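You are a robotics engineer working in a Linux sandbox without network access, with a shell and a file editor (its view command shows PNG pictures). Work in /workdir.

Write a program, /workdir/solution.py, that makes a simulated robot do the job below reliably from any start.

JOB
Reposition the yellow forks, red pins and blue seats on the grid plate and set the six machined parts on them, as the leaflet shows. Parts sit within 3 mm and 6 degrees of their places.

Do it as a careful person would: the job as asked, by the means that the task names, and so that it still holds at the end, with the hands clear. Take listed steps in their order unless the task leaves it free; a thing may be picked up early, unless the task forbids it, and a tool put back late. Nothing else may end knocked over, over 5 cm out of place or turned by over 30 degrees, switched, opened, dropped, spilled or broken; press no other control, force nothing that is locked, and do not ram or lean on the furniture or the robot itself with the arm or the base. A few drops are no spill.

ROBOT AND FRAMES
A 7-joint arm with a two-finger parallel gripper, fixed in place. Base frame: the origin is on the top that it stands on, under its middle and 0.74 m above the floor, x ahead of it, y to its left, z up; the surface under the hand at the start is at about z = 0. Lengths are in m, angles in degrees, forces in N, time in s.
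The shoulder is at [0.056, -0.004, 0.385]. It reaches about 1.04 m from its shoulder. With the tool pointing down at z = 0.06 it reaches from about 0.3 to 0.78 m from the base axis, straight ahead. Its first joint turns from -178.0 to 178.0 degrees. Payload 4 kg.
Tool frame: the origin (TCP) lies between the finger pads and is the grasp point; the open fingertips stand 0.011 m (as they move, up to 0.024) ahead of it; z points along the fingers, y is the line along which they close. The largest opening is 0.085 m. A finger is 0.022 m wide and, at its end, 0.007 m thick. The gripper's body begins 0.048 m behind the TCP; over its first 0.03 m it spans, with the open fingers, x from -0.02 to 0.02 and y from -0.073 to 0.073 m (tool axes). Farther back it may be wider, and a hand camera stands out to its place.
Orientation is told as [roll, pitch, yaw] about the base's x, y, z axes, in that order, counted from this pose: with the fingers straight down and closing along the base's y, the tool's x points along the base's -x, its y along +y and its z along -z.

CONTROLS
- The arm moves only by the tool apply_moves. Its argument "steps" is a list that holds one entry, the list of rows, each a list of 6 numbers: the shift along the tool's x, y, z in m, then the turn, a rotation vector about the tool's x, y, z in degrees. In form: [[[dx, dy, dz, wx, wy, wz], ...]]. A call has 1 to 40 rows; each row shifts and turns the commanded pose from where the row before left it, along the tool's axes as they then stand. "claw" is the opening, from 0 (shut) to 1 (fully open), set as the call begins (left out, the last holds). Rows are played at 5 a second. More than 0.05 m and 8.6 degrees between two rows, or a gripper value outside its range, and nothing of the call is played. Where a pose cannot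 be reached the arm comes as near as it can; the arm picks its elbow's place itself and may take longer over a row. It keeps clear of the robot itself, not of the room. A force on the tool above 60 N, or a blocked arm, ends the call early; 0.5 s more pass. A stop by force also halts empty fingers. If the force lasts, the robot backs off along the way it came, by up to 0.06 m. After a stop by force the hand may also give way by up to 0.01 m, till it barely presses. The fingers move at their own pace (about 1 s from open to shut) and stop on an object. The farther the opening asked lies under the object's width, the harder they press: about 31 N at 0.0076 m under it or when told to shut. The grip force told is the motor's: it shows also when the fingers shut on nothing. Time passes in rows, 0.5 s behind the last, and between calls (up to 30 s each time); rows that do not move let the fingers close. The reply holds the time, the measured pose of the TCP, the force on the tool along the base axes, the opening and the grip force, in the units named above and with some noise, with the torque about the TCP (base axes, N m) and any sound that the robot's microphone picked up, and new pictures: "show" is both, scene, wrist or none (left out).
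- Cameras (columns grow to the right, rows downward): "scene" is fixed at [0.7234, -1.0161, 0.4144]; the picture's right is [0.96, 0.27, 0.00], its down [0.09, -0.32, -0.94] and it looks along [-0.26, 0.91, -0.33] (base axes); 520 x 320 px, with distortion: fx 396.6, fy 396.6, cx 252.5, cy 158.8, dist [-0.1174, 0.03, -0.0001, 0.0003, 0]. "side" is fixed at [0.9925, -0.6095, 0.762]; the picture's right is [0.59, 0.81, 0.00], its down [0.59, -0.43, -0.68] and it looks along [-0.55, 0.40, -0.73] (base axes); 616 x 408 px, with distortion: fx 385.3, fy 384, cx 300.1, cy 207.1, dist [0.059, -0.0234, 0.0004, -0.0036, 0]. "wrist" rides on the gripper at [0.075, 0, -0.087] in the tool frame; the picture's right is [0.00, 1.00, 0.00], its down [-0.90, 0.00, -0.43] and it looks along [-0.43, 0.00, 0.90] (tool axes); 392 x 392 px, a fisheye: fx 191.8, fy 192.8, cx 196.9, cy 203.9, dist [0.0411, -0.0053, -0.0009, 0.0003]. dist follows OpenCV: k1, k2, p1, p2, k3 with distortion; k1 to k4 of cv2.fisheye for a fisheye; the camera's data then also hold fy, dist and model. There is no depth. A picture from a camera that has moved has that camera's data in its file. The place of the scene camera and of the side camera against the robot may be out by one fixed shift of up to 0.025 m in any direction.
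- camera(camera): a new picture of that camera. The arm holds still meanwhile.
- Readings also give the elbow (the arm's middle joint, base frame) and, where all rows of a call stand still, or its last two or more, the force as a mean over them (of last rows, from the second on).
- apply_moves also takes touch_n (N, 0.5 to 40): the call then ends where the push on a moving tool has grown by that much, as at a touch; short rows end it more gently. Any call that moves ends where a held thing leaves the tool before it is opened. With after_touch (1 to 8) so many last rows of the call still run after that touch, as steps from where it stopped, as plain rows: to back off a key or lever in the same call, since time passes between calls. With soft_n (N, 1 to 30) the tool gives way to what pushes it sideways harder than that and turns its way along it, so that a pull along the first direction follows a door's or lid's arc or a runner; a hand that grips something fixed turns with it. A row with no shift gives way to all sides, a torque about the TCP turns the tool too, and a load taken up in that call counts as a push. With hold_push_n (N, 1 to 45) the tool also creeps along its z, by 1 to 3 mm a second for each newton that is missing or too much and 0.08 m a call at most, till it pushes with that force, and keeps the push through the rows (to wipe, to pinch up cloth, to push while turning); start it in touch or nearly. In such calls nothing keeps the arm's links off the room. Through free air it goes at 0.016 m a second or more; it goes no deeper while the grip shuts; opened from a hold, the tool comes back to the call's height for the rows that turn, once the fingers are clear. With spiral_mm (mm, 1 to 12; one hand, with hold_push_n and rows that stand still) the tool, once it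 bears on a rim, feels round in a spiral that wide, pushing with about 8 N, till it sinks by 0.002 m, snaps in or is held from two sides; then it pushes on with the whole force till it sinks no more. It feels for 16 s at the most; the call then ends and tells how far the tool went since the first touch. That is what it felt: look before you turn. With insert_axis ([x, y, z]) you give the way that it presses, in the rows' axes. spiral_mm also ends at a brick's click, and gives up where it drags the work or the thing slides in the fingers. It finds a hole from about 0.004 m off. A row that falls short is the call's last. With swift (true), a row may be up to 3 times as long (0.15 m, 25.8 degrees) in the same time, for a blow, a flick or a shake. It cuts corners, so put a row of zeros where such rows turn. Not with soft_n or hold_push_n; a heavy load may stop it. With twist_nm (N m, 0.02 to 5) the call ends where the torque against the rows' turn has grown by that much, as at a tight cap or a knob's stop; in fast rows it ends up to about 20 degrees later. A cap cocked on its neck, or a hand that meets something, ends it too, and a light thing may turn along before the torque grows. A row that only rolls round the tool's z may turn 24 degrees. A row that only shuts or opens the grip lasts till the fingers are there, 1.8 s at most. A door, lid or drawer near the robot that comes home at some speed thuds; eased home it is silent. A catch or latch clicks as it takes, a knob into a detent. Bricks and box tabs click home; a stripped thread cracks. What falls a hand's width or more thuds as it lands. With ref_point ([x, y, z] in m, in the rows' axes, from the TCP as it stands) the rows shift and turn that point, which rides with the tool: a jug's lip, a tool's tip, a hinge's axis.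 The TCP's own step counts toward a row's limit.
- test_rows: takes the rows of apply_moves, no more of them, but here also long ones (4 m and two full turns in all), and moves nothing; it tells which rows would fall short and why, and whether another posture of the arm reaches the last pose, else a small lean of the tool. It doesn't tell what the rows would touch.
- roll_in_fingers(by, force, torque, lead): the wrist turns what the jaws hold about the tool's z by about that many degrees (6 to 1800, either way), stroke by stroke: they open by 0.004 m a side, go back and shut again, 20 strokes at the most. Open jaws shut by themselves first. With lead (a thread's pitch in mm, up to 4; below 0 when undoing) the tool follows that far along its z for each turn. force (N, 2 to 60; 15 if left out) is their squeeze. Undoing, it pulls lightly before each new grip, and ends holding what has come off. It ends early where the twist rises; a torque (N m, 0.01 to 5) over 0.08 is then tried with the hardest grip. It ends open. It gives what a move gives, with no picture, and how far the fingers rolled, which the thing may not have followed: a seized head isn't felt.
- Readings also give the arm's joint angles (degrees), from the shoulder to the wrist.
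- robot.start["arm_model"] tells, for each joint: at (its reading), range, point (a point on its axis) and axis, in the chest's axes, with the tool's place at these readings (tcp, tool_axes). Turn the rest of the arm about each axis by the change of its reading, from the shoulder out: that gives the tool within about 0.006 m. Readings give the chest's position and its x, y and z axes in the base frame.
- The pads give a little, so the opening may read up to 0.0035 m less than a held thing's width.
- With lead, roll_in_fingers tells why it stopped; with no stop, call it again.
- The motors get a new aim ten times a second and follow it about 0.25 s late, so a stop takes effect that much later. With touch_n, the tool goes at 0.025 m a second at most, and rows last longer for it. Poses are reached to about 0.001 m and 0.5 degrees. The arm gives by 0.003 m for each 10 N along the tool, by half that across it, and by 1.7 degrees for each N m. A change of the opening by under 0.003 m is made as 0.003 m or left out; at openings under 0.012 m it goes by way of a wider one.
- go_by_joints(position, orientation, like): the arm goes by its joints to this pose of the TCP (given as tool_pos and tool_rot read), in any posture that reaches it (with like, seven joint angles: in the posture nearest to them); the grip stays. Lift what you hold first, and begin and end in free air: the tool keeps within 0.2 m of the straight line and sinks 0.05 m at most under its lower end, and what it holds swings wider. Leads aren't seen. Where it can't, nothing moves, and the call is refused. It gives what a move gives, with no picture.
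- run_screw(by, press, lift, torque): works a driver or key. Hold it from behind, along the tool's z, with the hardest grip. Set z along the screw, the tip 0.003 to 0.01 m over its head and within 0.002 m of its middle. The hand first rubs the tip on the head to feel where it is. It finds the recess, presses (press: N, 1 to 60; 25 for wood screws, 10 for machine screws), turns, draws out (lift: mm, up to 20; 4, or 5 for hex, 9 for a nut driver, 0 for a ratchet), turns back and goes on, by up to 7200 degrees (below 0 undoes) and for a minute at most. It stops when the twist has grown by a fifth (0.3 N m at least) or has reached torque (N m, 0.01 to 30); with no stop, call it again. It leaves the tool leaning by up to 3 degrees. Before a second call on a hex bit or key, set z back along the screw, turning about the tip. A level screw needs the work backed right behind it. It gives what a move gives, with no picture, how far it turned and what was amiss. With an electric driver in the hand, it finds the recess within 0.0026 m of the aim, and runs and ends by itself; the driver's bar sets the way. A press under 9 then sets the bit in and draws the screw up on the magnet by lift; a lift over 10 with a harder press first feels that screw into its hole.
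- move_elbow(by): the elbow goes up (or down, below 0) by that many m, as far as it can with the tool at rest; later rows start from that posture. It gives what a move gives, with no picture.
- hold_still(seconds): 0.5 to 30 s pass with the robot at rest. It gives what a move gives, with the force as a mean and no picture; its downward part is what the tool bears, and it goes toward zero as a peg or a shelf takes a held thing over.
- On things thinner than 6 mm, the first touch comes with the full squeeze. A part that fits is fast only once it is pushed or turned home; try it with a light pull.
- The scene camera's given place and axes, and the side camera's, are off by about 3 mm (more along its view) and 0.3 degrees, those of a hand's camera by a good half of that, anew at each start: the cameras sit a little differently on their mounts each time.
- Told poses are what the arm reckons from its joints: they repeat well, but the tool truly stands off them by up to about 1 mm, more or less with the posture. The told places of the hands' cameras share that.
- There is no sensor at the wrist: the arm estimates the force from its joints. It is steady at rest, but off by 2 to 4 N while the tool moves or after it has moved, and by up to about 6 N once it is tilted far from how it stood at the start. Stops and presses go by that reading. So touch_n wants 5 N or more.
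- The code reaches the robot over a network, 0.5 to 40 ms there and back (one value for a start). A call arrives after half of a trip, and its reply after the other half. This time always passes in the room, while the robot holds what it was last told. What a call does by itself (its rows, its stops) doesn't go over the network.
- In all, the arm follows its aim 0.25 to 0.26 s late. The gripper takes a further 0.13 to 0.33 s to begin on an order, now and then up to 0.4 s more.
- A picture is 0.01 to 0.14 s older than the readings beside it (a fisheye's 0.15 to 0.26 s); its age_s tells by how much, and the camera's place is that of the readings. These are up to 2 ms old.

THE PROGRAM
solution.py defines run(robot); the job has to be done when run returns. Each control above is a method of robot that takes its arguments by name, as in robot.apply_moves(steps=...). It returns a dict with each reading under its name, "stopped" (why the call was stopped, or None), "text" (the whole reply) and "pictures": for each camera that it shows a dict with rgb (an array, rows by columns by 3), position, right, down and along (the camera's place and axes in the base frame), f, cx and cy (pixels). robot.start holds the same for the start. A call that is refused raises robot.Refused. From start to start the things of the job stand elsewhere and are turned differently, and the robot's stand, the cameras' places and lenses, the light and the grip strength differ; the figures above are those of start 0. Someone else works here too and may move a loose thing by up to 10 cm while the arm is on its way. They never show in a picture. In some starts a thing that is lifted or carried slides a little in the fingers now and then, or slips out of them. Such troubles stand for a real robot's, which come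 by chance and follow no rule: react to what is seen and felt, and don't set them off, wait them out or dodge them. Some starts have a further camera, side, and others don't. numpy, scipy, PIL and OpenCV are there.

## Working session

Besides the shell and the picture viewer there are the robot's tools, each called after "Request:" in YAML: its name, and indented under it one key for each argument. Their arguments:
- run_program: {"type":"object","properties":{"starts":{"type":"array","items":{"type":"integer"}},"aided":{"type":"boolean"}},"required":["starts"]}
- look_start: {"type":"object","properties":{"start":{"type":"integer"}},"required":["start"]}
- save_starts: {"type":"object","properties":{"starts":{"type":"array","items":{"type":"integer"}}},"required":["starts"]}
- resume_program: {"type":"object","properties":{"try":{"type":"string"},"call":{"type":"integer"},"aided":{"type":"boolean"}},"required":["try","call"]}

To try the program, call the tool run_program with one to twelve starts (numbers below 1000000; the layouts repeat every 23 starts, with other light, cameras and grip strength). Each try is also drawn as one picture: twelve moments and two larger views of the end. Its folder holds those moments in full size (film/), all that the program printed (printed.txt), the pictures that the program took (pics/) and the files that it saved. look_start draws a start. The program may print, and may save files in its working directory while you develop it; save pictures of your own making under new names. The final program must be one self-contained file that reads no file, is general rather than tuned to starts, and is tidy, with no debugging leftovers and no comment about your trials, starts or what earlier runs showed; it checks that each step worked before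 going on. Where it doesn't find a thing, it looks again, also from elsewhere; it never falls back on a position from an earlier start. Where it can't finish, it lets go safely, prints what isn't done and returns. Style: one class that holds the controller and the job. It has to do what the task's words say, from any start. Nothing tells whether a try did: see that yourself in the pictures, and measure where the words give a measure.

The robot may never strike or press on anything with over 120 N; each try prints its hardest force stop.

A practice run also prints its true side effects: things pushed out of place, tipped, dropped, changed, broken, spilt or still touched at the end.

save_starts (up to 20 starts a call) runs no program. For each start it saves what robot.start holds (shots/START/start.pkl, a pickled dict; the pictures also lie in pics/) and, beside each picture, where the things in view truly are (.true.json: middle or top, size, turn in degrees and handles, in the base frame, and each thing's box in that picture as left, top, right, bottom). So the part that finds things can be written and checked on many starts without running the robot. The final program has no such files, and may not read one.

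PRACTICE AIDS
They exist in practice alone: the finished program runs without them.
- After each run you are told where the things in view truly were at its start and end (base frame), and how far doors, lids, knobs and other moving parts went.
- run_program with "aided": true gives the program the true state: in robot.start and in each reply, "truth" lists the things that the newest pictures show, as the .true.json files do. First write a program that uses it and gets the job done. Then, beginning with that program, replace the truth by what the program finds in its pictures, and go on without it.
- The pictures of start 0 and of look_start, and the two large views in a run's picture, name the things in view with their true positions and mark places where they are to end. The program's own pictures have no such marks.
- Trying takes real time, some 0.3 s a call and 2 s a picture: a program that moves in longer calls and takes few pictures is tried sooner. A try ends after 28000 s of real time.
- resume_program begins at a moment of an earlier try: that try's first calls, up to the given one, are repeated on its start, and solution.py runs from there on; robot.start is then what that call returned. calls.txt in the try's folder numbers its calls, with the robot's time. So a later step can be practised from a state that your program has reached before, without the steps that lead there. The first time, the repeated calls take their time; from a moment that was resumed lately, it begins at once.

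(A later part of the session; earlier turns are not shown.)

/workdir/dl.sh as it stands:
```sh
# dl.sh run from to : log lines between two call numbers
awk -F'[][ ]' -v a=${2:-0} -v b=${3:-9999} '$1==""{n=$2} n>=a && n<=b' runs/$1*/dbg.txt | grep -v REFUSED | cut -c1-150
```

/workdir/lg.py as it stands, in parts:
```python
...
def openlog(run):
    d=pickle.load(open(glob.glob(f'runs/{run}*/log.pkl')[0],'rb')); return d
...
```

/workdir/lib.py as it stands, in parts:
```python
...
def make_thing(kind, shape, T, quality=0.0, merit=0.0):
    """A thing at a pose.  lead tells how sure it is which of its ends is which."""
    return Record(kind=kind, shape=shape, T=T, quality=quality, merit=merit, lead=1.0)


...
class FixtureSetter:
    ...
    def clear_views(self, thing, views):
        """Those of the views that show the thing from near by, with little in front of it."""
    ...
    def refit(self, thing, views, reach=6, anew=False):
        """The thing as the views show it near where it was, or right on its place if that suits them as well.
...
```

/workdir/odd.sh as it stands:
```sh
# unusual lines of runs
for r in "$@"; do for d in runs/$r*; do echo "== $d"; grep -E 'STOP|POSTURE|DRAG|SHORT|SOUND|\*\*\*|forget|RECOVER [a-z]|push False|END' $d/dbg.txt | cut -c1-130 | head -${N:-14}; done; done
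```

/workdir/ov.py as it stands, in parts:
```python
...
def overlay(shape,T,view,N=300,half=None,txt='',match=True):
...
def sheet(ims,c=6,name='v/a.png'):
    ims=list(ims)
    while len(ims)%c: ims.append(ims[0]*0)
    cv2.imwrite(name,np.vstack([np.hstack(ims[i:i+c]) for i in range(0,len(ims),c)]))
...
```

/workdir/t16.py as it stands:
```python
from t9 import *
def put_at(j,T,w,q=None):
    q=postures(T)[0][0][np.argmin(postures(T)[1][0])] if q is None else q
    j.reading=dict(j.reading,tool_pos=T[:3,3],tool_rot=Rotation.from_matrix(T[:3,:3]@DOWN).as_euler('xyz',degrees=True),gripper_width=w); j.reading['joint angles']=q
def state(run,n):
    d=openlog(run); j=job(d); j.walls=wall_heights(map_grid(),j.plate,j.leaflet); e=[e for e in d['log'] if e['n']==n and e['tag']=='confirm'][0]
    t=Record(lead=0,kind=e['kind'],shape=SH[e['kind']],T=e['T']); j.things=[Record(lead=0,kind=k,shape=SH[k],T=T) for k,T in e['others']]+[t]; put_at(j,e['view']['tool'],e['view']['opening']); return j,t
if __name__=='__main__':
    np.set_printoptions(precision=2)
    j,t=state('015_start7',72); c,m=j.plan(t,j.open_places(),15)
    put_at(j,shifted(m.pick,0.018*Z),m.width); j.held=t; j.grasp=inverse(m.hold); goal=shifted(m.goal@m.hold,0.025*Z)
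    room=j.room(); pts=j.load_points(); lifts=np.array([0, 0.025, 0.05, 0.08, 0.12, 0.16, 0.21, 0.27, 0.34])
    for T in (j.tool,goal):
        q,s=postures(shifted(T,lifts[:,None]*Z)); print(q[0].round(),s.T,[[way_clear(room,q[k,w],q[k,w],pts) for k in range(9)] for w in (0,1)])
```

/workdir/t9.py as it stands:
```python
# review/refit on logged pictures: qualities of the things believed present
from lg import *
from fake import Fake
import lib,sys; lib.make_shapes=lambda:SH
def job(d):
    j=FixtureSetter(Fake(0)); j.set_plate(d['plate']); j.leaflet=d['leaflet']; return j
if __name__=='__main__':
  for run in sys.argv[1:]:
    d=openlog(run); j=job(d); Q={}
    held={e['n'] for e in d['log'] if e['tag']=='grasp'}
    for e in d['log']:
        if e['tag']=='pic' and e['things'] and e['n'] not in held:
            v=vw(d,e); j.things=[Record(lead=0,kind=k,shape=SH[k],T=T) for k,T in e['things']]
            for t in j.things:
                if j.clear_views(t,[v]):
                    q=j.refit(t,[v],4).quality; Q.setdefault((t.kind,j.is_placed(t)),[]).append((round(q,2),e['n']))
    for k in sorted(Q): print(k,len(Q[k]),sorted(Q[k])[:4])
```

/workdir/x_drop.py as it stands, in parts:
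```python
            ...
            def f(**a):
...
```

Request:
run_program:
  starts: [130,132,134,136,138,139,140,141,142,143,144,145]
  aided: true

```text
start 130: the program ran to its end; ended at 806 s after 418 calls; force stops 0; side effects: none; picture: runs/033_start130/film.png
truly, at the start (base frame, m): yellow fork middle [0.2, 0.251, 0.045], turned 180.0 degrees; yellow fork middle [0.291, 0.411, 0.018], turned 34.0 degrees; red locating pin middle [0.177, 0.309, 0.024], turned 56.0 degrees; red locating pin middle [0.593, 0.267, 0.024], turned -45.0 degrees; red locating pin middle [0.23, 0.135, 0.031], turned -9.0 degrees; red locating pin middle [0.449, 0.306, 0.024], turned -3.0 degrees; blue seat middle [0.641, 0.168, 0.018], turned -1.0 degrees; blue seat middle [0.415, 0.004, 0.019], turned 177.0 degrees; blue seat middle [0.492, 0.017, 0.018], turned -109.0 degrees; brass shaft middle [0.737, 0.259, 0.012], turned -14.0 degrees; pillow block middle [0.649, -0.038, 0.022], turned -70.0 degrees; black tie bar middle [0.655, 0.103, 0.008], turned -169.0 degrees; brass bush middle [0.11, 0.398, 0.02], turned 145.0 degrees; steel bush middle [-0.063, 0.338, 0.02], turned -90.0 degrees; nylon bush middle [-0.005, 0.267, 0.02], turned 90.0 degrees; leaflet middle [0.345, -0.127, 0.133], turned -179.0 degrees
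truly, at the end (base frame, m): yellow fork middle [0.414, 0.105, 0.045], turned -90.0 degrees; yellow fork middle [0.526, 0.105, 0.045], turned 90.0 degrees; red locating pin middle [0.35, 0.195, 0.031], turned 140.0 degrees; red locating pin middle [0.47, 0.255, 0.031], turned 164.0 degrees; red locating pin middle [0.53, 0.255, 0.031], turned 63.0 degrees; red locating pin middle [0.41, 0.255, 0.031], turned -65.0 degrees; blue seat middle [0.17, 0.075, 0.025], turned -71.0 degrees; blue seat middle [0.29, 0.075, 0.025], turned 171.0 degrees; blue seat middle [0.23, 0.135, 0.025], turned -119.0 degrees; brass shaft middle [0.47, 0.105, 0.066], turned 180.0 degrees; pillow block middle [0.501, 0.255, 0.058], turned 0.0 degrees; black tie bar middle [0.38, 0.225, 0.044], turned -135.0 degrees; brass bush middle [0.291, 0.076, 0.052], turned -171.0 degrees; steel bush middle [0.231, 0.136, 0.052], turned -89.0 degrees; nylon bush middle [0.171, 0.075, 0.052], turned 14.0 degrees; leaflet middle [0.345, -0.127, 0.133], turned -179.0 degrees
Trying again: the seat slipped.
Trying again: the seat slipped.
Trying again: the shaft slipped.
All is in place.

start 132: the program ran to its end; ended at 1323 s after 651 calls; force stops 0; side effects: none; picture: runs/033_start132/film.png
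truly, at the start (base frame, m): yellow fork middle [0.661, 0.143, 0.029], turned 0.0 degrees; yellow fork middle [0.578, 0.116, 0.018], turned -77.0 degrees; red locating pin middle [0.537, 0.472, 0.012], turned 0.0 degrees; red locating pin middle [0.446, 0.07, 0.024], turned -55.0 degrees; red locating pin middle [0.429, 0.137, 0.024], turned 126.0 degrees; red locating pin middle [0.243, 0.292, 0.012], turned 100.0 degrees; blue seat middle [0.335, 0.445, 0.019], turned 174.0 degrees; blue seat middle [0.221, 0.472, 0.018], turned -50.0 degrees; blue seat middle [0.672, 0.436, 0.018], turned -160.0 degrees; brass shaft middle [0.068, 0.281, 0.012], turned -48.0 degrees; pillow block middle [0.323, 0.007, 0.022], turned -6.0 degrees; black tie bar middle [0.196, 0.275, 0.008], turned -113.0 degrees; brass bush middle [0.786, 0.195, 0.02], turned 29.0 degrees; steel bush middle [0.83, 0.31, 0.02], turned -6.0 degrees; nylon bush middle [0.793, 0.027, 0.02], turned -114.0 degrees
truly, at the end (base frame, m): yellow fork middle [0.436, 0.345, 0.045], turned 90.0 degrees; yellow fork middle [0.324, 0.345, 0.045], turned -90.0 degrees; red locating pin middle [0.5, 0.255, 0.031], turned -123.0 degrees; red locating pin middle [0.379, 0.195, 0.031], turned -28.0 degrees; red locating pin middle [0.44, 0.195, 0.031], turned 66.0 degrees; red locating pin middle [0.319, 0.195, 0.031], turned 169.0 degrees; blue seat middle [0.62, 0.316, 0.025], turned -61.0 degrees; blue seat middle [0.68, 0.376, 0.025], turned -100.0 degrees; blue seat middle [0.56, 0.375, 0.025], turned -44.0 degrees; brass shaft middle [0.381, 0.346, 0.066], turned 0.0 degrees; pillow block middle [0.349, 0.195, 0.058], turned 0.0 degrees; black tie bar middle [0.471, 0.224, 0.044], turned -135.0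 degrees; brass bush middle [0.559, 0.375, 0.052], turned 51.0 degrees; steel bush middle [0.62, 0.316, 0.052], turned -106.0 degrees; nylon bush middle [0.681, 0.376, 0.052], turned -114.0 degrees; leaflet middle [0.59, 0.589, 0.133], turned -5.0 degrees
Trying again: the fork slipped.
Trying again: the fork slipped.
Trying again: the pin slipped.
Trying again: the pin slipped.
Trying again: the pin slipped.
Trying again: the seat slipped.
Trying again: the seat slipped.
Trying again: the seat slipped.
Trying again: the seat did not go onto its place.
Trying again: the seat slipped.
Trying again: the seat slipped.
Trying again: the tie bar slipped.
Trying again: the brass bush slipped.
Trying again: the steel bush slipped.
All is in place.

start 134: the program ran to its end; ended at 1026 s after 501 calls; force stops 0; side effects: none; picture: runs/033_start134/film.png
truly, at the start (base frame, m): yellow fork middle [0.606, 0.032, 0.018], turned -143.0 degrees; yellow fork middle [0.7, 0.209, 0.045], turned 0.0 degrees; red locating pin middle [0.294, 0.058, 0.024], turned 33.0 degrees; red locating pin middle [0.313, 0.14, 0.024], turned -72.0 degrees; red locating pin middle [0.625, -0.06, 0.012], turned 168.0 degrees; red locating pin middle [0.884, 0.213, 0.024], turned 17.0 degrees; blue seat middle [0.42, 0.083, 0.018], turned 60.0 degrees; blue seat middle [0.37, 0.401, 0.019], turned 178.0 degrees; blue seat middle [0.291, 0.255, 0.019], turned 91.0 degrees; brass shaft middle [0.093, 0.331, 0.012], turned 91.0 degrees; pillow block middle [0.406, 0.013, 0.022], turned 16.0 degrees; black tie bar middle [0.218, 0.294, 0.008], turned 120.0 degrees; brass bush middle [0.784, 0.202, 0.02], turned 135.0 degrees; steel bush middle [0.744, -0.04, 0.02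], turned 135.0 degrees; nylon bush middle [0.753, 0.096, 0.02], turned -167.0 degrees; leaflet middle [0.664, 0.476, 0.133], turned 2.0 degrees
truly, at the end (base frame, m): yellow fork middle [0.486, 0.295, 0.045], turned 90.0 degrees; yellow fork middle [0.374, 0.295, 0.045], turned -90.0 degrees; red locating pin middle [0.37, 0.145, 0.031], turned 2.0 degrees; red locating pin middle [0.55, 0.205, 0.031], turned 141.0 degrees; red locating pin middle [0.49, 0.145, 0.031], turned 27.0 degrees; red locating pin middle [0.43, 0.145, 0.031], turned -73.0 degrees; blue seat middle [0.73, 0.325, 0.025], turned -116.0 degrees; blue seat middle [0.61, 0.325, 0.025], turned -26.0 degrees; blue seat middle [0.67, 0.265, 0.025], turned 11.0 degrees; brass shaft middle [0.431, 0.296, 0.066], turned 0.0 degrees; pillow block middle [0.401, 0.145, 0.058], turned 0.0 degrees; black tie bar middle [0.52, 0.175, 0.044], turned 45.0 degrees; brass bush middle [0.61, 0.326, 0.052], turned 136.0 degrees; steel bush middle [0.671, 0.265, 0.052], turned 135.0 degrees; nylon bush middle [0.731, 0.325, 0.052], turned -165.0 degrees; leaflet middle [0.664, 0.478, 0.133], turned 2.0 degrees
Trying again: the fork slipped.
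Trying again: the fork slipped.
Trying again: the pin slipped.
Trying again: the seat slipped.
Trying again: the tie bar slipped.
All is in place.

start 136: the program ran to its end; ended at 575 s after 229 calls; force stops 0; side effects: none; picture: runs/033_start136/film.png
truly, at the start (base frame, m): yellow fork middle [0.399, 0.363, 0.011], turned 174.0 degrees; yellow fork middle [0.35, 0.191, 0.045], turned 180.0 degrees; red locating pin middle [0.732, 0.072, 0.024], turned -100.0 degrees; red locating pin middle [0.261, 0.25, 0.024], turned -155.0 degrees; red locating pin middle [0.633, 0.332, 0.024], turned -128.0 degrees; red locating pin middle [0.695, -0.019, 0.012], turned 10.0 degrees; blue seat middle [0.76, 0.168, 0.019], turned -84.0 degrees; blue seat middle [0.953, 0.261, 0.018], turned 89.0 degrees; blue seat middle [0.55, 0.327, 0.019], turned 0.0 degrees; brass shaft middle [0.903, 0.012, 0.012], turned 54.0 degrees; pillow block middle [0.859, 0.313, 0.022], turned 111.0 degrees; black tie bar middle [0.772, -0.033, 0.008], turned 11.0 degrees; brass bush middle [0.266, 0.126, 0.02], turned -106.0 degrees; steel bush middle [0.547, 0.015, 0.02], turned 59.0 degrees; nylon bush middle [0.322, 0.398, 0.02], turned 69.0 degrees
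truly, at the end (base frame, m): yellow fork middle [0.673, 0.268, 0.031], turned -143.0 degrees; yellow fork middle [0.35, 0.191, 0.045], turned 180.0 degrees; red locating pin middle [0.732, 0.072, 0.024], turned -100.0 degrees; red locating pin middle [0.261, 0.25, 0.024], turned -155.0 degrees; red locating pin middle [0.633, 0.332, 0.024], turned -128.0 degrees; red locating pin middle [0.695, -0.019, 0.012], turned 10.0 degrees; blue seat middle [0.76, 0.168, 0.019], turned -84.0 degrees; blue seat middle [0.953, 0.261, 0.018], turned 89.0 degrees; blue seat middle [0.55, 0.327, 0.019], turned 0.0 degrees; brass shaft middle [0.903, 0.012, 0.012], turned 54.0 degrees; pillow block middle [0.859, 0.313, 0.022], turned 111.0 degrees; black tie bar middle [0.772, -0.033, 0.008], turned 11.0 degrees; brass bush middle [0.266, 0.126, 0.02], turned -106.0 degrees; steel bush middle [0.547, 0.015, 0.02], turned 59.0 degrees; nylon bush middle [0.322, 0.398, 0.02], turned 69.0 degrees; leaflet middle [0.467, -0.148, 0.133], turned 175.0 degrees
Trying again: the fork slipped.
Stopping: the fork would not go on.
Not done: fork at A3-A4, fork at C3-C4, pin at A1, pin at B1, pin at C1, pin at D2, seat at E4, seat at F3, seat at G4, pillow block at A1-B1, tie bar at C1-D2, shaft at A3-C4, brass bush at E4, steel bush at F3, nylon bush at G4.

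start 138: the program ran to its end; ended at 941 s after 479 calls; force stops 0; side effects: none; picture: runs/033_start138/film.png
truly, at the start (base frame, m): yellow fork middle [0.406, -0.347, 0.018], turned 158.0 degrees; yellow fork middle [0.494, -0.363, 0.018], turned 58.0 degrees; red locating pin middle [0.661, -0.216, 0.031], turned -60.0 degrees; red locating pin middle [0.381, 0.068, 0.012], turned 53.0 degrees; red locating pin middle [0.424, -0.255, 0.024], turned 0.0 degrees; red locating pin middle [0.815, -0.209, 0.024], turned 173.0 degrees; blue seat middle [0.386, 0.125, 0.018], turned 133.0 degrees; blue seat middle [0.687, -0.073, 0.018], turned 69.0 degrees; blue seat middle [0.373, -0.198, 0.019], turned 137.0 degrees; brass shaft middle [0.292, 0.181, 0.012], turned -55.0 degrees; pillow block middle [0.324, 0.038, 0.022], turned 30.0 degrees; black tie bar middle [0.173, -0.025, 0.008], turned -50.0 degrees; brass bush middle [0.755, -0.405, 0.02], turned -8.0 degrees; steel bush middle [0.701, -0.358, 0.02], turned 176.0 degrees; nylon bush middle [0.861, -0.316, 0.02], turned -75.0 degrees
truly, at the end (base frame, m): yellow fork middle [0.552, -0.064, 0.045], turned 45.0 degrees; yellow fork middle [0.473, 0.015, 0.045], turned -135.0 degrees; red locating pin middle [0.406, -0.131, 0.031], turned 148.0 degrees; red locating pin middle [0.535, -0.173, 0.031], turned 57.0 degrees; red locating pin middle [0.364, -0.088, 0.031], turned -1.0 degrees; red locating pin middle [0.45, -0.173, 0.031], turned 88.0 degrees; blue seat middle [0.746, -0.216, 0.025], turned 67.0 degrees; blue seat middle [0.661, -0.131, 0.025], turned 52.0 degrees; blue seat middle [0.661, -0.216, 0.025], turned -83.0 degrees; brass shaft middle [0.513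, -0.025, 0.066], turned 135.0 degrees; pillow block middle [0.384, -0.109, 0.058], turned 135.0 degrees; black tie bar middle [0.493, -0.173, 0.044], turned 0.0 degrees; brass bush middle [0.662, -0.131, 0.052], turned -9.0 degrees; steel bush middle [0.662, -0.217, 0.052], turned -152.0 degrees; nylon bush middle [0.746, -0.216, 0.052], turned -107.0 degrees; leaflet middle [0.785, 0.049, 0.133], turned -49.0 degrees
Trying again: the pin slipped.
Trying again: the seat slipped.
Trying again: the seat slipped.
Trying again: the seat slipped.
Trying again: the pillow block slipped.
Trying again: the shaft slipped.
Trying again: the shaft slipped.
Trying again: the brass bush slipped.
All is in place.

start 139: the program ran to its end; ended at 748 s after 405 calls; force stops 0; side effects: none; picture: runs/033_start139/film.png
truly, at the start (base frame, m): yellow fork middle [0.3, -0.049, 0.045], turned 180.0 degrees; yellow fork middle [0.3, -0.109, 0.045], turned 180.0 degrees; red locating pin middle [0.706, -0.17, 0.024], turned 17.0 degrees; red locating pin middle [0.477, 0.065, 0.024], turned 94.0 degrees; red locating pin middle [0.384, 0.031, 0.024], turned 28.0 degrees; red locating pin middle [0.644, -0.323, 0.012], turned 0.0 degrees; blue seat middle [0.876, -0.087, 0.018], turned -148.0 degrees; blue seat middle [0.77, 0.085, 0.018], turned 151.0 degrees; blue seat middle [0.332, 0.154, 0.018], turned 172.0 degrees; brass shaft middle [0.769, -0.189, 0.012], turned -94.0 degrees; pillow block middle [0.882, -0.211, 0.022], turned 157.0 degrees; black tie bar middle [0.713, -0.077, 0.008], turned 94.0 degrees; brass bush middle [0.396, 0.105, 0.02], turned 91.0 degrees; steel bush middle [0.189, 0.115, 0.02], turned 44.0 degrees; nylon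 bush middle [0.21, -0.239, 0.02], turned 143.0 degrees
truly, at the end (base frame, m): yellow fork middle [0.626, -0.195, 0.045], turned 90.0 degrees; yellow fork middle [0.514, -0.195, 0.045], turned -90.0 degrees; red locating pin middle [0.63, -0.045, 0.031], turned 120.0 degrees; red locating pin middle [0.57, -0.045, 0.031], turned 94.0 degrees; red locating pin middle [0.51, -0.045, 0.031], turned 163.0 degrees; red locating pin middle [0.45, -0.105, 0.031], turned -86.0 degrees; blue seat middle [0.27, -0.226, 0.025], turned 75.0 degrees; blue seat middle [0.33, -0.166, 0.025], turned -141.0 degrees; blue seat middle [0.39, -0.225, 0.025], turned -9.0 degrees; brass shaft middle [0.57, -0.195, 0.066], turned 1.0 degrees; pillow block middle [0.6, -0.044, 0.058], turned 180.0 degrees; black tie bar middle [0.48, -0.076, 0.044], turned -135.0 degrees; brass bush middle [0.39, -0.226, 0.052], turned -36.0 degrees; steel bush middle [0.329, -0.166, 0.052], turned -106.0 degrees; nylon bush middle [0.27, -0.225, 0.052], turned 67.0 degrees; leaflet middle [0.471, -0.452, 0.133], turned -177.0 degrees
Trying again: the pin slipped.
Trying again: the pillow block slipped.
Trying again: the brass bush slipped.
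All is in place.

start 140: the program ran to its end; ended at 996 s after 508 calls; force stops 0; side effects: none; picture: runs/033_start140/film.png
truly, at the start (base frame, m): yellow fork middle [0.108, 0.407, 0.018], turned 108.0 degrees; yellow fork middle [0.3, 0.191, 0.045], turned 180.0 degrees; red locating pin middle [0.448, 0.027, 0.024], turned -89.0 degrees; red locating pin middle [0.715, 0.156, 0.024], turned -82.0 degrees; red locating pin middle [0.568, 0.018, 0.024], turned -18.0 degrees; red locating pin middle [0.521, 0.42, 0.024], turned -92.0 degrees; blue seat middle [0.453, 0.326, 0.019], turned 1.0 degrees; blue seat middle [0.689, 0.012, 0.019], turned 34.0 degrees; blue seat middle [0.359, 0.313, 0.018], turned 129.0 degrees; brass shaft middle [0.794, 0.054, 0.012], turned 102.0 degrees; pillow block middle [0.821, 0.178, 0.022], turned -159.0 degrees; black tie bar middle [0.784, 0.318, 0.008], turned -44.0 degrees; brass bush middle [0.054, 0.376, 0.02], turned -37.0 degrees; steel bush middle [0.202, 0.176, 0.02], turned -148.0 degrees; nylon bush middle [0.203, 0.093, 0.02], turned -161.0 degrees; leaflet middle [0.537, -0.129, 0.133], turned -177.0 degrees
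truly, at the end (base frame, m): yellow fork middle [0.626, 0.105, 0.045], turned 90.0 degrees; yellow fork middle [0.514, 0.105, 0.045], turned -90.0 degrees; red locating pin middle [0.57, 0.255, 0.031], turned 17.0 degrees; red locating pin middle [0.45, 0.195, 0.031], turned -52.0 degrees; red locating pin middle [0.511, 0.255, 0.031], turned -97.0 degrees; red locating pin middle [0.63, 0.255, 0.031], turned 11.0 degrees; blue seat middle [0.39, 0.075, 0.025], turned 169.0 degrees; blue seat middle [0.27, 0.075, 0.025], turned -163.0 degrees; blue seat middle [0.33, 0.135, 0.025], turned -43.0 degrees; brass shaft middle [0.571, 0.104, 0.066], turned 0.0 degrees; pillow block middle [0.6, 0.255, 0.058], turned 0.0 degrees; black tie bar middle [0.481, 0.226, 0.044], turned -135.0 degrees; brass bush middle [0.39, 0.076, 0.052], turned 37.0 degrees; steel bush middle [0.329, 0.135, 0.052], turned -103.0 degrees; nylon bush middle [0.27, 0.076, 0.052], turned -56.0 degrees; leaflet middle [0.537, -0.129, 0.133], turned -177.0 degrees
Trying again: the pin slipped.
Trying again: the seat slipped.
Trying again: the seat slipped.
Trying again: the seat slipped.
Trying again: the seat slipped.
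Trying again: the grip on the seat failed.
Trying again: the seat slipped.
Trying again: the pillow block slipped.
Trying again: the steel bush slipped.
All is in place.

start 141: the program ran to its end; ended at 758 s after 425 calls; force stops 0; side effects: none; picture: runs/033_start141/film.png
truly, at the start (base frame, m): yellow fork middle [0.221, 0.468, 0.018], turned 121.0 degrees; yellow fork middle [0.25, 0.241, 0.045], turned 180.0 degrees; red locating pin middle [0.168, 0.238, 0.024], turned -73.0 degrees; red locating pin middle [0.503, 0.078, 0.024], turned -12.0 degrees; red locating pin middle [0.466, 0.45, 0.024], turned 91.0 degrees; red locating pin middle [0.132, 0.392, 0.012], turned -56.0 degrees; blue seat middle [0.618, 0.446, 0.018], turned 2.0 degrees; blue seat middle [0.364, 0.379, 0.019], turned -2.0 degrees; blue seat middle [0.339, 0.069, 0.018], turned -19.0 degrees; brass shaft middle [0.82, 0.078, 0.012], turned 90.0 degrees; pillow block middle [0.7, 0.498, 0.022], turned -106.0 degrees; black tie bar middle [0.743, 0.208, 0.008], turned 166.0 degrees; brass bush middle [0.221, 0.376, 0.02], turned -17.0 degrees; steel bush middle [0.117, 0.431, 0.02], turned 7.0 degrees; nylon bush middle [0.098, 0.271, 0.02], turned -164.0 degrees; leaflet middle [0.369, -0.088, 0.133], turned 179.0 degrees
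truly, at the end (base frame, m): yellow fork middle [0.576, 0.155, 0.045], turned 90.0 degrees; yellow fork middle [0.464, 0.155, 0.045], turned -90.0 degrees; red locating pin middle [0.58, 0.305, 0.031], turned 78.0 degrees; red locating pin middle [0.46, 0.305, 0.031], turned -100.0 degrees; red locating pin middle [0.401, 0.244, 0.031], turned 123.0 degrees; red locating pin middle [0.52, 0.305, 0.031], turned 102.0 degrees; blue seat middle [0.22, 0.125, 0.025], turned -179.0 degrees; blue seat middle [0.28, 0.185, 0.025], turned 176.0 degrees; blue seat middle [0.34, 0.125, 0.025], turned -51.0 degrees; brass shaft middle [0.52, 0.154, 0.066], turned 180.0 degrees; pillow block middle [0.549, 0.305, 0.058], turned 180.0 degrees; black tie bar middle [0.431, 0.274, 0.044], turned -135.0 degrees; brass bush middle [0.341, 0.125, 0.052], turned 67.0 degrees; steel bush middle [0.28, 0.185, 0.052], turned 142.0 degrees; nylon bush middle [0.22, 0.126, 0.052], turned 165.0 degrees; leaflet middle [0.369, -0.088, 0.133], turned 179.0 degrees
Trying again: the seat slipped.
Trying again: the pillow block slipped.
Trying again: the pillow block slipped.
Trying again: the tie bar slipped.
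Trying again: the brass bush slipped.
All is in place.

start 142: the program ran to its end; ended at 1242 s after 630 calls; force stops 0; side effects: none; picture: runs/033_start142/film.png
truly, at the start (base frame, m): yellow fork middle [0.3, 0.301, 0.045], turned 180.0 degrees; yellow fork middle [0.419, 0.052, 0.011], turned 0.0 degrees; red locating pin middle [0.217, 0.257, 0.024], turned 144.0 degrees; red locating pin middle [0.175, 0.166, 0.012], turned -93.0 degrees; red locating pin middle [0.58, 0.438, 0.024], turned 48.0 degrees; red locating pin middle [0.395, 0.357, 0.024], turned 5.0 degrees; blue seat middle [0.653, 0.051, 0.019], turned -1.0 degrees; blue seat middle [0.79, 0.275, 0.018], turned -6.0 degrees; blue seat middle [0.512, 0.412, 0.018], turned 19.0 degrees; brass shaft middle [0.874, 0.171, 0.012], turned 132.0 degrees; pillow block middle [0.783, -0.024, 0.022], turned -154.0 degrees; black tie bar middle [0.813, 0.338, 0.008], turned 178.0 degrees; brass bush middle [0.09, 0.27, 0.02], turned -145.0 degrees; steel bush middle [0.401, 0.433, 0.02], turned 16.0 degrees; nylon bush middle [0.34, 0.392, 0.02], turned -167.0 degrees; leaflet middle [0.431, -0.087, 0.133], turned 177.0 degrees
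truly, at the end (base frame, m): yellow fork middle [0.514, 0.155, 0.045], turned -90.0 degrees; yellow fork middle [0.626, 0.155, 0.045], turned 90.0 degrees; red locating pin middle [0.63, 0.305, 0.031], turned -53.0 degrees; red locating pin middle [0.57, 0.304, 0.031], turned 115.0 degrees; red locating pin middle [0.451, 0.245, 0.031], turned 78.0 degrees; red locating pin middle [0.51, 0.305, 0.031], turned 96.0 degrees; blue seat middle [0.33, 0.185, 0.025], turned -143.0 degrees; blue seat middle [0.39, 0.125, 0.025], turned -165.0 degrees; blue seat middle [0.27, 0.125, 0.025], turned 83.0 degrees; brass shaft middle [0.57, 0.154, 0.066], turned 180.0 degrees; pillow block middle [0.601, 0.304, 0.058], turned -179.0 degrees; black tie bar middle [0.481, 0.276, 0.044], turned 45.0 degrees; brass bush middle [0.391, 0.125, 0.052], turned -130.0 degrees; steel bush middle [0.331, 0.185, 0.052], turned -105.0 degrees; nylon bush middle [0.27, 0.125, 0.052], turned -169.0 degrees; leaflet middle [0.431, -0.087, 0.133], turned 177.0 degrees
Trying again: the pin slipped.
Trying again: the pin slipped.
Trying again: the pin slipped.
Trying again: the pin slipped.
Trying again: the pin slipped.
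Trying again: the seat slipped.
Trying again: the pillow block slipped.
Trying again: the pillow block slipped.
Trying again: the shaft slipped.
Trying again: the shaft slipped.
Trying again: the brass bush slipped.
All is in place.

start 143: the program ran to its end; ended at 1373 s after 674 calls; force stops 0; side effects: none; picture: runs/033_start143/film.png
truly, at the start (base frame, m): yellow fork middle [0.823, 0.212, 0.018], turned -77.0 degrees; yellow fork middle [0.714, 0.136, 0.028], turned 19.0 degrees; red locating pin middle [0.263, 0.513, 0.024], turned -46.0 degrees; red locating pin middle [0.225, 0.171, 0.012], turned -90.0 degrees; red locating pin middle [0.378, 0.104, 0.012], turned 0.0 degrees; red locating pin middle [0.264, 0.225, 0.024], turned 42.0 degrees; blue seat middle [0.606, 0.432, 0.018], turned 33.0 degrees; blue seat middle [0.366, 0.051, 0.018], turned 54.0 degrees; blue seat middle [0.462, 0.449, 0.019], turned -2.0 degrees; brass shaft middle [0.075, 0.261, 0.012], turned 1.0 degrees; pillow block middle [0.187, 0.533, 0.022], turned -71.0 degrees; black tie bar middle [0.262, 0.003, 0.008], turned 143.0 degrees; brass bush middle [0.515, 0.146, 0.02], turned -161.0 degrees; steel bush middle [0.826, 0.33, 0.02], turned 16.0 degrees; nylon bush middle [0.855, 0.128, 0.02], turned 168.0 degrees
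truly, at the end (base frame, m): yellow fork middle [0.324, 0.345, 0.045], turned -90.0 degrees; yellow fork middle [0.436, 0.346, 0.045], turned 90.0 degrees; red locating pin middle [0.5, 0.256, 0.031], turned 145.0 degrees; red locating pin middle [0.44, 0.196, 0.031], turned 65.0 degrees; red locating pin middle [0.38, 0.195, 0.031], turned -79.0 degrees; red locating pin middle [0.32, 0.195, 0.031], turned 28.0 degrees; blue seat middle [0.68, 0.376, 0.025], turned 104.0 degrees; blue seat middle [0.56, 0.375, 0.025], turned 58.0 degrees; blue seat middle [0.62, 0.315, 0.025], turned -169.0 degrees; brass shaft middle [0.38, 0.346, 0.066], turned -180.0 degrees; pillow block middle [0.35, 0.196, 0.058], turned 0.0 degrees; black tie bar middle [0.471, 0.226, 0.044], turned -135.0 degrees; brass bush middle [0.561, 0.375, 0.052], turned -123.0 degrees; steel bush middle [0.621, 0.314, 0.052], turned -50.0 degrees; nylon bush middle [0.68, 0.376, 0.052], turned 125.0 degrees; leaflet middle [0.519, 0.6, 0.133], turned -4.0 degrees
Trying again: the fork slipped.
Trying again: the fork slipped.
Trying again: the fork slipped.
Trying again: the fork slipped.
Trying again: the pin slipped.
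Trying again: the pin slipped.
Trying again: the pin slipped.
Trying again: the seat slipped.
Trying again: the seat slipped.
Trying again: the seat slipped.
Trying again: the shaft slipped.
Trying again: the shaft slipped.
Trying again: the brass bush slipped.
Trying again: the steel bush slipped.
Trying again: the grip on the steel bush failed.
Trying again: the steel bush slipped.
All is in place.

start 144: the program ran to its end; ended at 1141 s after 571 calls; force stops 0; side effects: none; picture: runs/033_start144/film.png
truly, at the start (base frame, m): yellow fork middle [0.683, 0.001, 0.018], turned -48.0 degrees; yellow fork middle [0.75, 0.159, 0.045], turned 0.0 degrees; red locating pin middle [0.49, 0.0, 0.012], turned 19.0 degrees; red locating pin middle [0.655, 0.364, 0.012], turned -5.0 degrees; red locating pin middle [0.618, 0.03, 0.012], turned 117.0 degrees; red locating pin middle [0.863, 0.115, 0.024], turned -120.0 degrees; blue seat middle [0.384, 0.024, 0.019], turned 176.0 degrees; blue seat middle [0.374, 0.329, 0.018], turned 179.0 degrees; blue seat middle [0.582, 0.349, 0.019], turned -3.0 degrees; brass shaft middle [0.262, 0.441, 0.012], turned 26.0 degrees; pillow block middle [0.322, 0.151, 0.022], turned 95.0 degrees; black tie bar middle [0.265, 0.033, 0.008], turned -80.0 degrees; brass bush middle [0.791, -0.07, 0.02], turned 178.0 degrees; steel bush middle [0.928, 0.051, 0.02], turned 8.0 degrees; nylon bush middle [0.927, 0.168, 0.02], turned -23.0 degrees
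truly, at the end (base frame, m): yellow fork middle [0.424, 0.245, 0.045], turned -90.0 degrees; yellow fork middle [0.536, 0.245, 0.045], turned 90.0 degrees; red locating pin middle [0.539, 0.094, 0.031], turned 169.0 degrees; red locating pin middle [0.599, 0.154, 0.031], turned -123.0 degrees; red locating pin middle [0.42, 0.095, 0.031], turned 54.0 degrees; red locating pin middle [0.48, 0.095, 0.031], turned 122.0 degrees; blue seat middle [0.66, 0.275, 0.025], turned -52.0 degrees; blue seat middle [0.78, 0.275, 0.025], turned -153.0 degrees; blue seat middle [0.72, 0.216, 0.025], turned -146.0 degrees; brass shaft middle [0.481, 0.245, 0.066], turned 0.0 degrees; pillow block middle [0.451, 0.096, 0.058], turned 0.0 degrees; black tie bar middle [0.569, 0.124, 0.044], turned 45.0 degrees; brass bush middle [0.661, 0.276, 0.052], turned 128.0 degrees; steel bush middle [0.72, 0.216, 0.052], turned -6.0 degrees; nylon bush middle [0.781, 0.276, 0.052], turned -42.0 degrees; leaflet middle [0.61, 0.509, 0.133], turned 0.0 degrees
Trying again: the fork slipped.
Trying again: the fork slipped.
Trying again: the fork slipped.
Trying again: the seat slipped.
Trying again: the seat slipped.
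Trying again: the tie bar slipped.
Trying again: the shaft slipped.
All is in place.

start 145: the program ran to its end; ended at 1269 s after 629 calls; force stops 0; side effects: fx seat0 on the floor; picture: runs/033_start145/film.png
truly, at the start (base frame, m): yellow fork middle [0.364, 0.214, 0.018], turned 176.0 degrees; yellow fork middle [0.431, 0.065, 0.045], turned -135.0 degrees; red locating pin middle [0.662, 0.053, 0.024], turned -62.0 degrees; red locating pin middle [0.628, 0.451, 0.024], turned 179.0 degrees; red locating pin middle [0.475, 0.275, 0.024], turned 11.0 degrees; red locating pin middle [0.349, 0.146, 0.012], turned -33.0 degrees; blue seat middle [0.825, 0.191, 0.019], turned 47.0 degrees; blue seat middle [0.561, 0.374, 0.018], turned 67.0 degrees; blue seat middle [0.258, 0.163, 0.018], turned -52.0 degrees; brass shaft middle [0.826, 0.402, 0.012], turned 151.0 degrees; pillow block middle [0.457, 0.378, 0.022], turned -54.0 degrees; black tie bar middle [0.548, 0.49, 0.008], turned 174.0 degrees; brass bush middle [0.325, -0.053, 0.02], turned -131.0 degrees; steel bush middle [0.317, 0.038, 0.02], turned -129.0 degrees; nylon bush middle [0.226, -0.02, 0.02], turned -108.0 degrees; leaflet middle [0.734, -0.076, 0.133], turned -136.0 degrees
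truly, at the end (base frame, m): yellow fork middle [0.643, 0.155, 0.045], turned -45.0 degrees; yellow fork middle [0.722, 0.235, 0.045], turned 135.0 degrees; red locating pin middle [0.576, 0.301, 0.031], turned -138.0 degrees; red locating pin middle [0.619, 0.343, 0.031], turned 69.0 degrees; red locating pin middle [0.534, 0.259, 0.031], turned 113.0 degrees; red locating pin middle [0.534, 0.174, 0.031], turned 3.0 degrees; blue seat middle [-0.008, -0.994, -0.721], turned -18.0 degrees; blue seat middle [0.491, 0.046, 0.025], turned -54.0 degrees; blue seat middle [0.577, 0.046, 0.025], turned 158.0 degrees; brass shaft middle [0.826, 0.402, 0.012], turned 151.0 degrees; pillow block middle [0.457, 0.378, 0.022], turned -54.0 degrees; black tie bar middle [0.548, 0.49, 0.008], turned 174.0 degrees; brass bush middle [0.325, -0.053, 0.02], turned -131.0 degrees; steel bush middle [0.317, 0.038, 0.02], turned -129.0 degrees; nylon bush middle [0.226, -0.02, 0.02], turned -108.0 degrees; leaflet middle [0.734, -0.076, 0.133], turned -136.0 degrees
Trying again: the pin slipped.
Trying again: the pin slipped.
Trying again: the seat slipped.
Trying again: the seat slipped.
Trying again: the seat slipped.
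Stopping: a seat is nowhere to be seen.
Not done: seat at G4, pillow block at A1-B1, tie bar at C1-D2, shaft at A3-C4, brass bush at E4, steel bush at F3, nylon bush at G4.
```

```bash
cd /workdir; sh dl.sh 033_start136 0 120 | head -50; N=8 sh odd.sh 033 | grep -E '==|STOP|DRAG|SHORT|push False' | cut -c1-140 | head -50
```

```text
[28 t80] confirm fork q 0.86 moved 1.5 0.1 err [ 0.5 -1.6 -0.2] tilt 113/113  
[28 t80] PICK fork [395.4 325.3  21.7] tilt 38 w 68 open 78 -> ['A3', 'A4'] tilt 75
[38 t98] DROPPED fork [649.8 104.4 168.4]
*** Trying again: the fork slipped.
[38 t103] RECOVER fork 0.0
[39 t105] forget fork [395.4 325.3  21.7]
[41 t108] SEARCH ['fork']
[47 t118] searched; missing []
[51 t130] confirm fork q 0.74 moved 2.1 0.2 err [ 1.1 -1.4 -0.2] tilt 113/113  
[51 t130] forget seat [741.7 166.6  18.9]
[51 t130] SEARCH ['seat']
[56 t138] searched; missing []
[60 t147] confirm fork q 0.71 moved 0.1 0.0 err [ 1.2 -1.3 -0.2] tilt 113/113  
[60 t147] forget seat [741.5 166.6  18.9]
[60 t147] SEARCH ['seat']
[64 t156] searched; missing []
[68 t164] confirm fork q 0.72 moved 0.4 0.0 err [ 1.4 -1.7 -0.2] tilt 113/113  
[68 t164] forget seat [741.5 166.3  18.9]
[68 t164] SEARCH ['seat']
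[72 t173] searched; missing []
[76 t183] confirm fork q 0.70 moved 0.5 0.1 err [ 0.9 -1.5 -0.2] tilt 113/113  
[76 t183] forget seat [741.6 166.4  18.9]
[76 t183] SEARCH ['seat']
[80 t191] searched; missing []
[84 t201] confirm fork q 0.74 moved 0.2 0.0 err [ 1.1 -1.4 -0.2] tilt 113/113  
[84 t201] forget seat [741.6 166.4  18.9]
[84 t201] SEARCH ['seat']
[89 t211] searched; missing []
[93 t221] confirm fork q 0.67 moved 0.2 0.0 err [ 1.2 -1.2 -0.2] tilt 113/113  
[93 t221] forget seat [741.5 166.5  18.9]
[93 t221] SEARCH ['seat']
[98 t231] searched; missing []
[102 t242] confirm fork q 0.72 moved 0.0 0.0 err [ 1.2 -1.3 -0.2] tilt 113/113  
[102 t242] forget seat [741.4 166.5  18.9]
[102 t242] SEARCH ['seat']
[106 t250] searched; missing []
[110 t260] confirm fork q 0.68 moved 0.2 0.0 err [ 1.  -1.1 -0.2] tilt 113/113  
[110 t260] forget seat [741.5 166.4  18.9]
[110 t260] SEARCH ['seat']
[114 t270] searched; missing []
[118 t281] confirm fork q 0.72 moved 0.2 0.0 err [ 1.1 -1.3 -0.2] tilt 113/113  
[118 t281] forget seat [741.4 166.5  18.9]
[118 t281] SEARCH ['seat']
== runs/033_start130
== runs/033_start132
== runs/033_start134
== runs/033_start136
== runs/033_start138
[97 t256] STOP apply_moves stopped in row 3: the held thing left the tool; the commanded pose is now the measured one
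== runs/033_start139
== runs/033_start140
== runs/033_start141
== runs/033_start142
[145 t319] STOP apply_moves stopped in row 3: the held thing left the tool; the commanded pose is now the measured one
== runs/033_start143
[49 t135] STOP apply_moves stopped in row 2: the held thing left the tool; the commanded pose is now the measured one
== runs/033_start144
== runs/033_start145
[58 t145] STOP apply_moves stopped in row 5: it sank and bears again, or is held from two sides; the commanded pose i
[124 t274] STOP apply_moves stopped in row 2: the held thing left the tool; the commanded pose is now the measured one
```

```bash
cd /workdir && export OMP_NUM_THREADS=1 OPENBLAS_NUM_THREADS=1 && cat > t64.py <<'E'
from t16 import *
import sys
d=openlog(sys.argv[1]); j=job(d); ims=[]; p=np.array(sys.argv[2:4],float)*1e-3
for n in map(int,sys.argv[4:]):
    e=[e for e in d['log'] if e['n']==n and e['tag']=='pic'][0]; v=vw(d,e); j.things=[make_thing(k,SH[k],T) for k,T in e['things']]
    t=min(j.things,key=lambda t:np.linalg.norm(t.T[:2,3]-p)); f=j.refit(t,[v],4); print(n,t.kind,len(j.clear_views(t,[v])),f.quality)
    ims+=[(255*(v.rgb[...,::-1]/255.)**0.75).astype(np.uint8).copy(),overlay(t.shape,t.T,v,392,half=0.05)]
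sheet(ims,len(ims))
E
rm -f v/a.png; python3 t64.py 033_start136 741 166 51 68
```

```text
51 seat 1 0.06777815420987407
68 seat 1 0.027179781129957826
```

View /workdir/v/a.png

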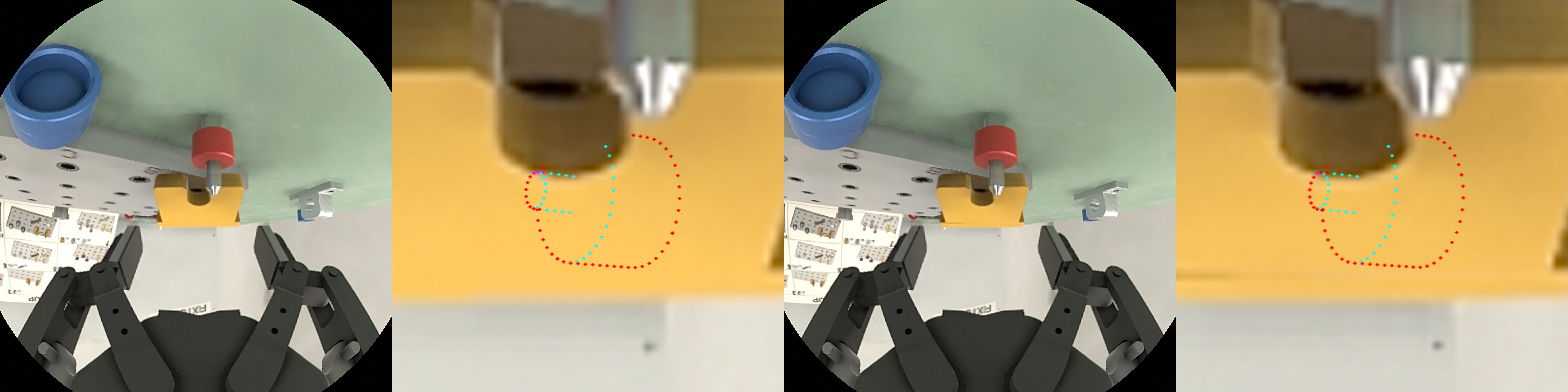

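```bash
cd /workdir && sed -n 1,94p src/e_fit.py
```

```text
# ---------------------------------------------------------------- seeing things

HORIZON = -0.12


def soft(value, edge, width):
    """0 well below the edge, 1 well above it."""
    return np.clip((value - edge) / width + 0.5, 0, 1)


def local_mean(values, weights, sigma):
    """At each pixel, the weighted mean of the values round it."""
    small = cv2.resize(np.dstack([values * weights, weights]).astype(np.float32), None, fx=0.25, fy=0.25,
                       interpolation=cv2.INTER_AREA)
    both = cv2.resize(cv2.GaussianBlur(small, (0, 0), sigma / 4) + 1e-3 * cv2.GaussianBlur(small, (0, 0), sigma),
                      values.shape[::-1])
    return both[..., 0] / (both[..., 1] + 1e-9)


def classify(view, white):
    """Adds to the view, for each colour, how much each pixel has of it."""
    view.image = view.rgb.astype(np.float32) / white.astype(np.float32)
    r, g, b = np.log(cv2.GaussianBlur(view.image, (0, 0), 0.6) + 4).transpose(2, 0, 1)
    red = soft(r - g, 0.45, 0.3) * soft(b - g, -0.35, 0.2)
    blue = soft(b - (r + g) / 2, 0.3, 0.25)
    yellow = soft((r + g) / 2 - b, 0.42, 0.25) * soft(r - g, -0.1, 0.1) * soft(g - b, 0.3, 0.2)
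    dull = 1 - np.maximum(np.maximum(red, blue), yellow)
    green = g - (r + b) / 2
    bench = soft(green / np.clip(local_mean(green, (green > 0.06) * dull, 12), 0.08, 0.16), 0.55, 0.45) * dull
    view.maps = {"red": red, "blue": blue, "yellow": yellow, "brass": yellow, "bench": bench,
                 "metal": dull - bench, "black": dull - bench}
    height, width = r.shape
    usable = in_sight(view, on_level(view, np.mgrid[1:width:3, 1:height:3].T, PLATE_TOP))
    view.usable = cv2.resize(cv2.erode(usable.astype(np.float32), np.ones((3, 3), np.uint8)), (width, height))


def hidden(shape, T, points, eye, beyond=False):
    """Whether the thing itself lies between the points and the eye (or anywhere on that line)."""
    steps = np.r_[np.arange(1.5, 20, 1.5), np.arange(20, 100, 3)] * MM
    steps = np.r_[steps, 0, -steps] if beyond else steps
    local = carry(inverse(T), points)
    way = unit(carry(inverse(T), eye) - local)
    return depth_in(shape, local[:, None] + way[:, None] * steps[:, None]).max(1) > (0 if beyond else 0.8 * MM)


def mirrors_bench(shape, T, view):
    """Whether the thing is of polished steel and over the bench."""
    if not shape.shiny or view.plate is None:
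        return False
    return np.any(abs(carry(inverse(view.plate) @ T, shape.middle)[:2]) > PLATE_HALF)


def visible_edges(shape, T, view, others=()):
    """The edge points that the view should show, which way is out at each, and which of them are outline."""
    eye = view.T[:3, 3]
    points = carry(T, shape.edges[:, 0])
    way = unit(carry(inverse(T), eye) - shape.edges[:, 0])
    front = np.einsum("nkj,nj->nk", shape.edges[:, 2:], way)
    bore = shape.colours == "bore"
    rim = outline = ((front[:, 0] > 0) != (front[:, 1] > 0)) & ~bore
    outward = np.where(bore[:, None], shape.edges[:, 2], shape.edges[:, 2] + shape.edges[:, 3])
    mirrors = mirrors_bench(shape, T, view)
    if mirrors:
        # Over the bench, polished steel stands out only where it mirrors what is above it.
        grey = (front > 0) & (2 * front * (shape.edges[:, 2:] @ T[2, :3]) - (way @ T[2, :3])[:, None] > HORIZON)
        outline = (grey[:, 0] != grey[:, 1]) & ~bore
        across = (shape.edges[:, 3] - shape.edges[:, 2]) * np.where(grey[:, :1], 1, -1)
        outward = np.where((outline & ~rim)[:, None], across, outward)
    keep = np.nonzero(np.where(bore, front[:, 1] > 0.3, rim | outline | (front.min(1) > 0.15) & shape.sharp))[0]
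    keep = keep[in_sight(view, points[keep])]
    if view.plate is not None:
        to_plate = inverse(view.plate)
        keep = keep[~behind_box(carry(to_plate, eye), carry(to_plate, points[keep]), *PLATE_BOX)]
    for other, place in [(shape, T), *others]:
        keep = keep[~hidden(other, place, points[keep], eye)]
    points, outline = points[keep], outline[keep]
    out = unit(np.cross(shape.edges[keep, 1] @ T[:3, :3].T, points - eye))
    out *= np.sign(np.sum(out * (outward[keep] @ T[:3, :3].T), 1))[:, None]
    pixel = np.linalg.norm(points - eye, axis=1, keepdims=True) / view.f[0]
    for other, place in [(shape, T)] * (not mirrors) + list(others):
        if other.colour == shape.colour:
            outline &= ~hidden(other, place, points + out * np.maximum(2 * pixel, 1.5 * MM), eye, beyond=True)
    return keep, out, outline


def match_edges(shape, T, view, reach, others=()):
    """For each visible edge point, how far off (in pixels) the picture has that edge."""
    keep, out, outline = visible_edges(shape, T, view, others)
    points = carry(T, shape.edges[keep, 0])
    pixels = project(view, points)
    along = project(view, points + shape.edges[keep, 1] @ T[:3, :3].T * MM) - pixels
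    normals = unit(along[:, ::-1] * [1, -1])
    normals *= np.sign(np.sum(normals * (project(view, points + out * MM) - pixels), 1))[:, None]
    offsets = np.arange(-reach - 2, reach + 2.1, 0.5)
```

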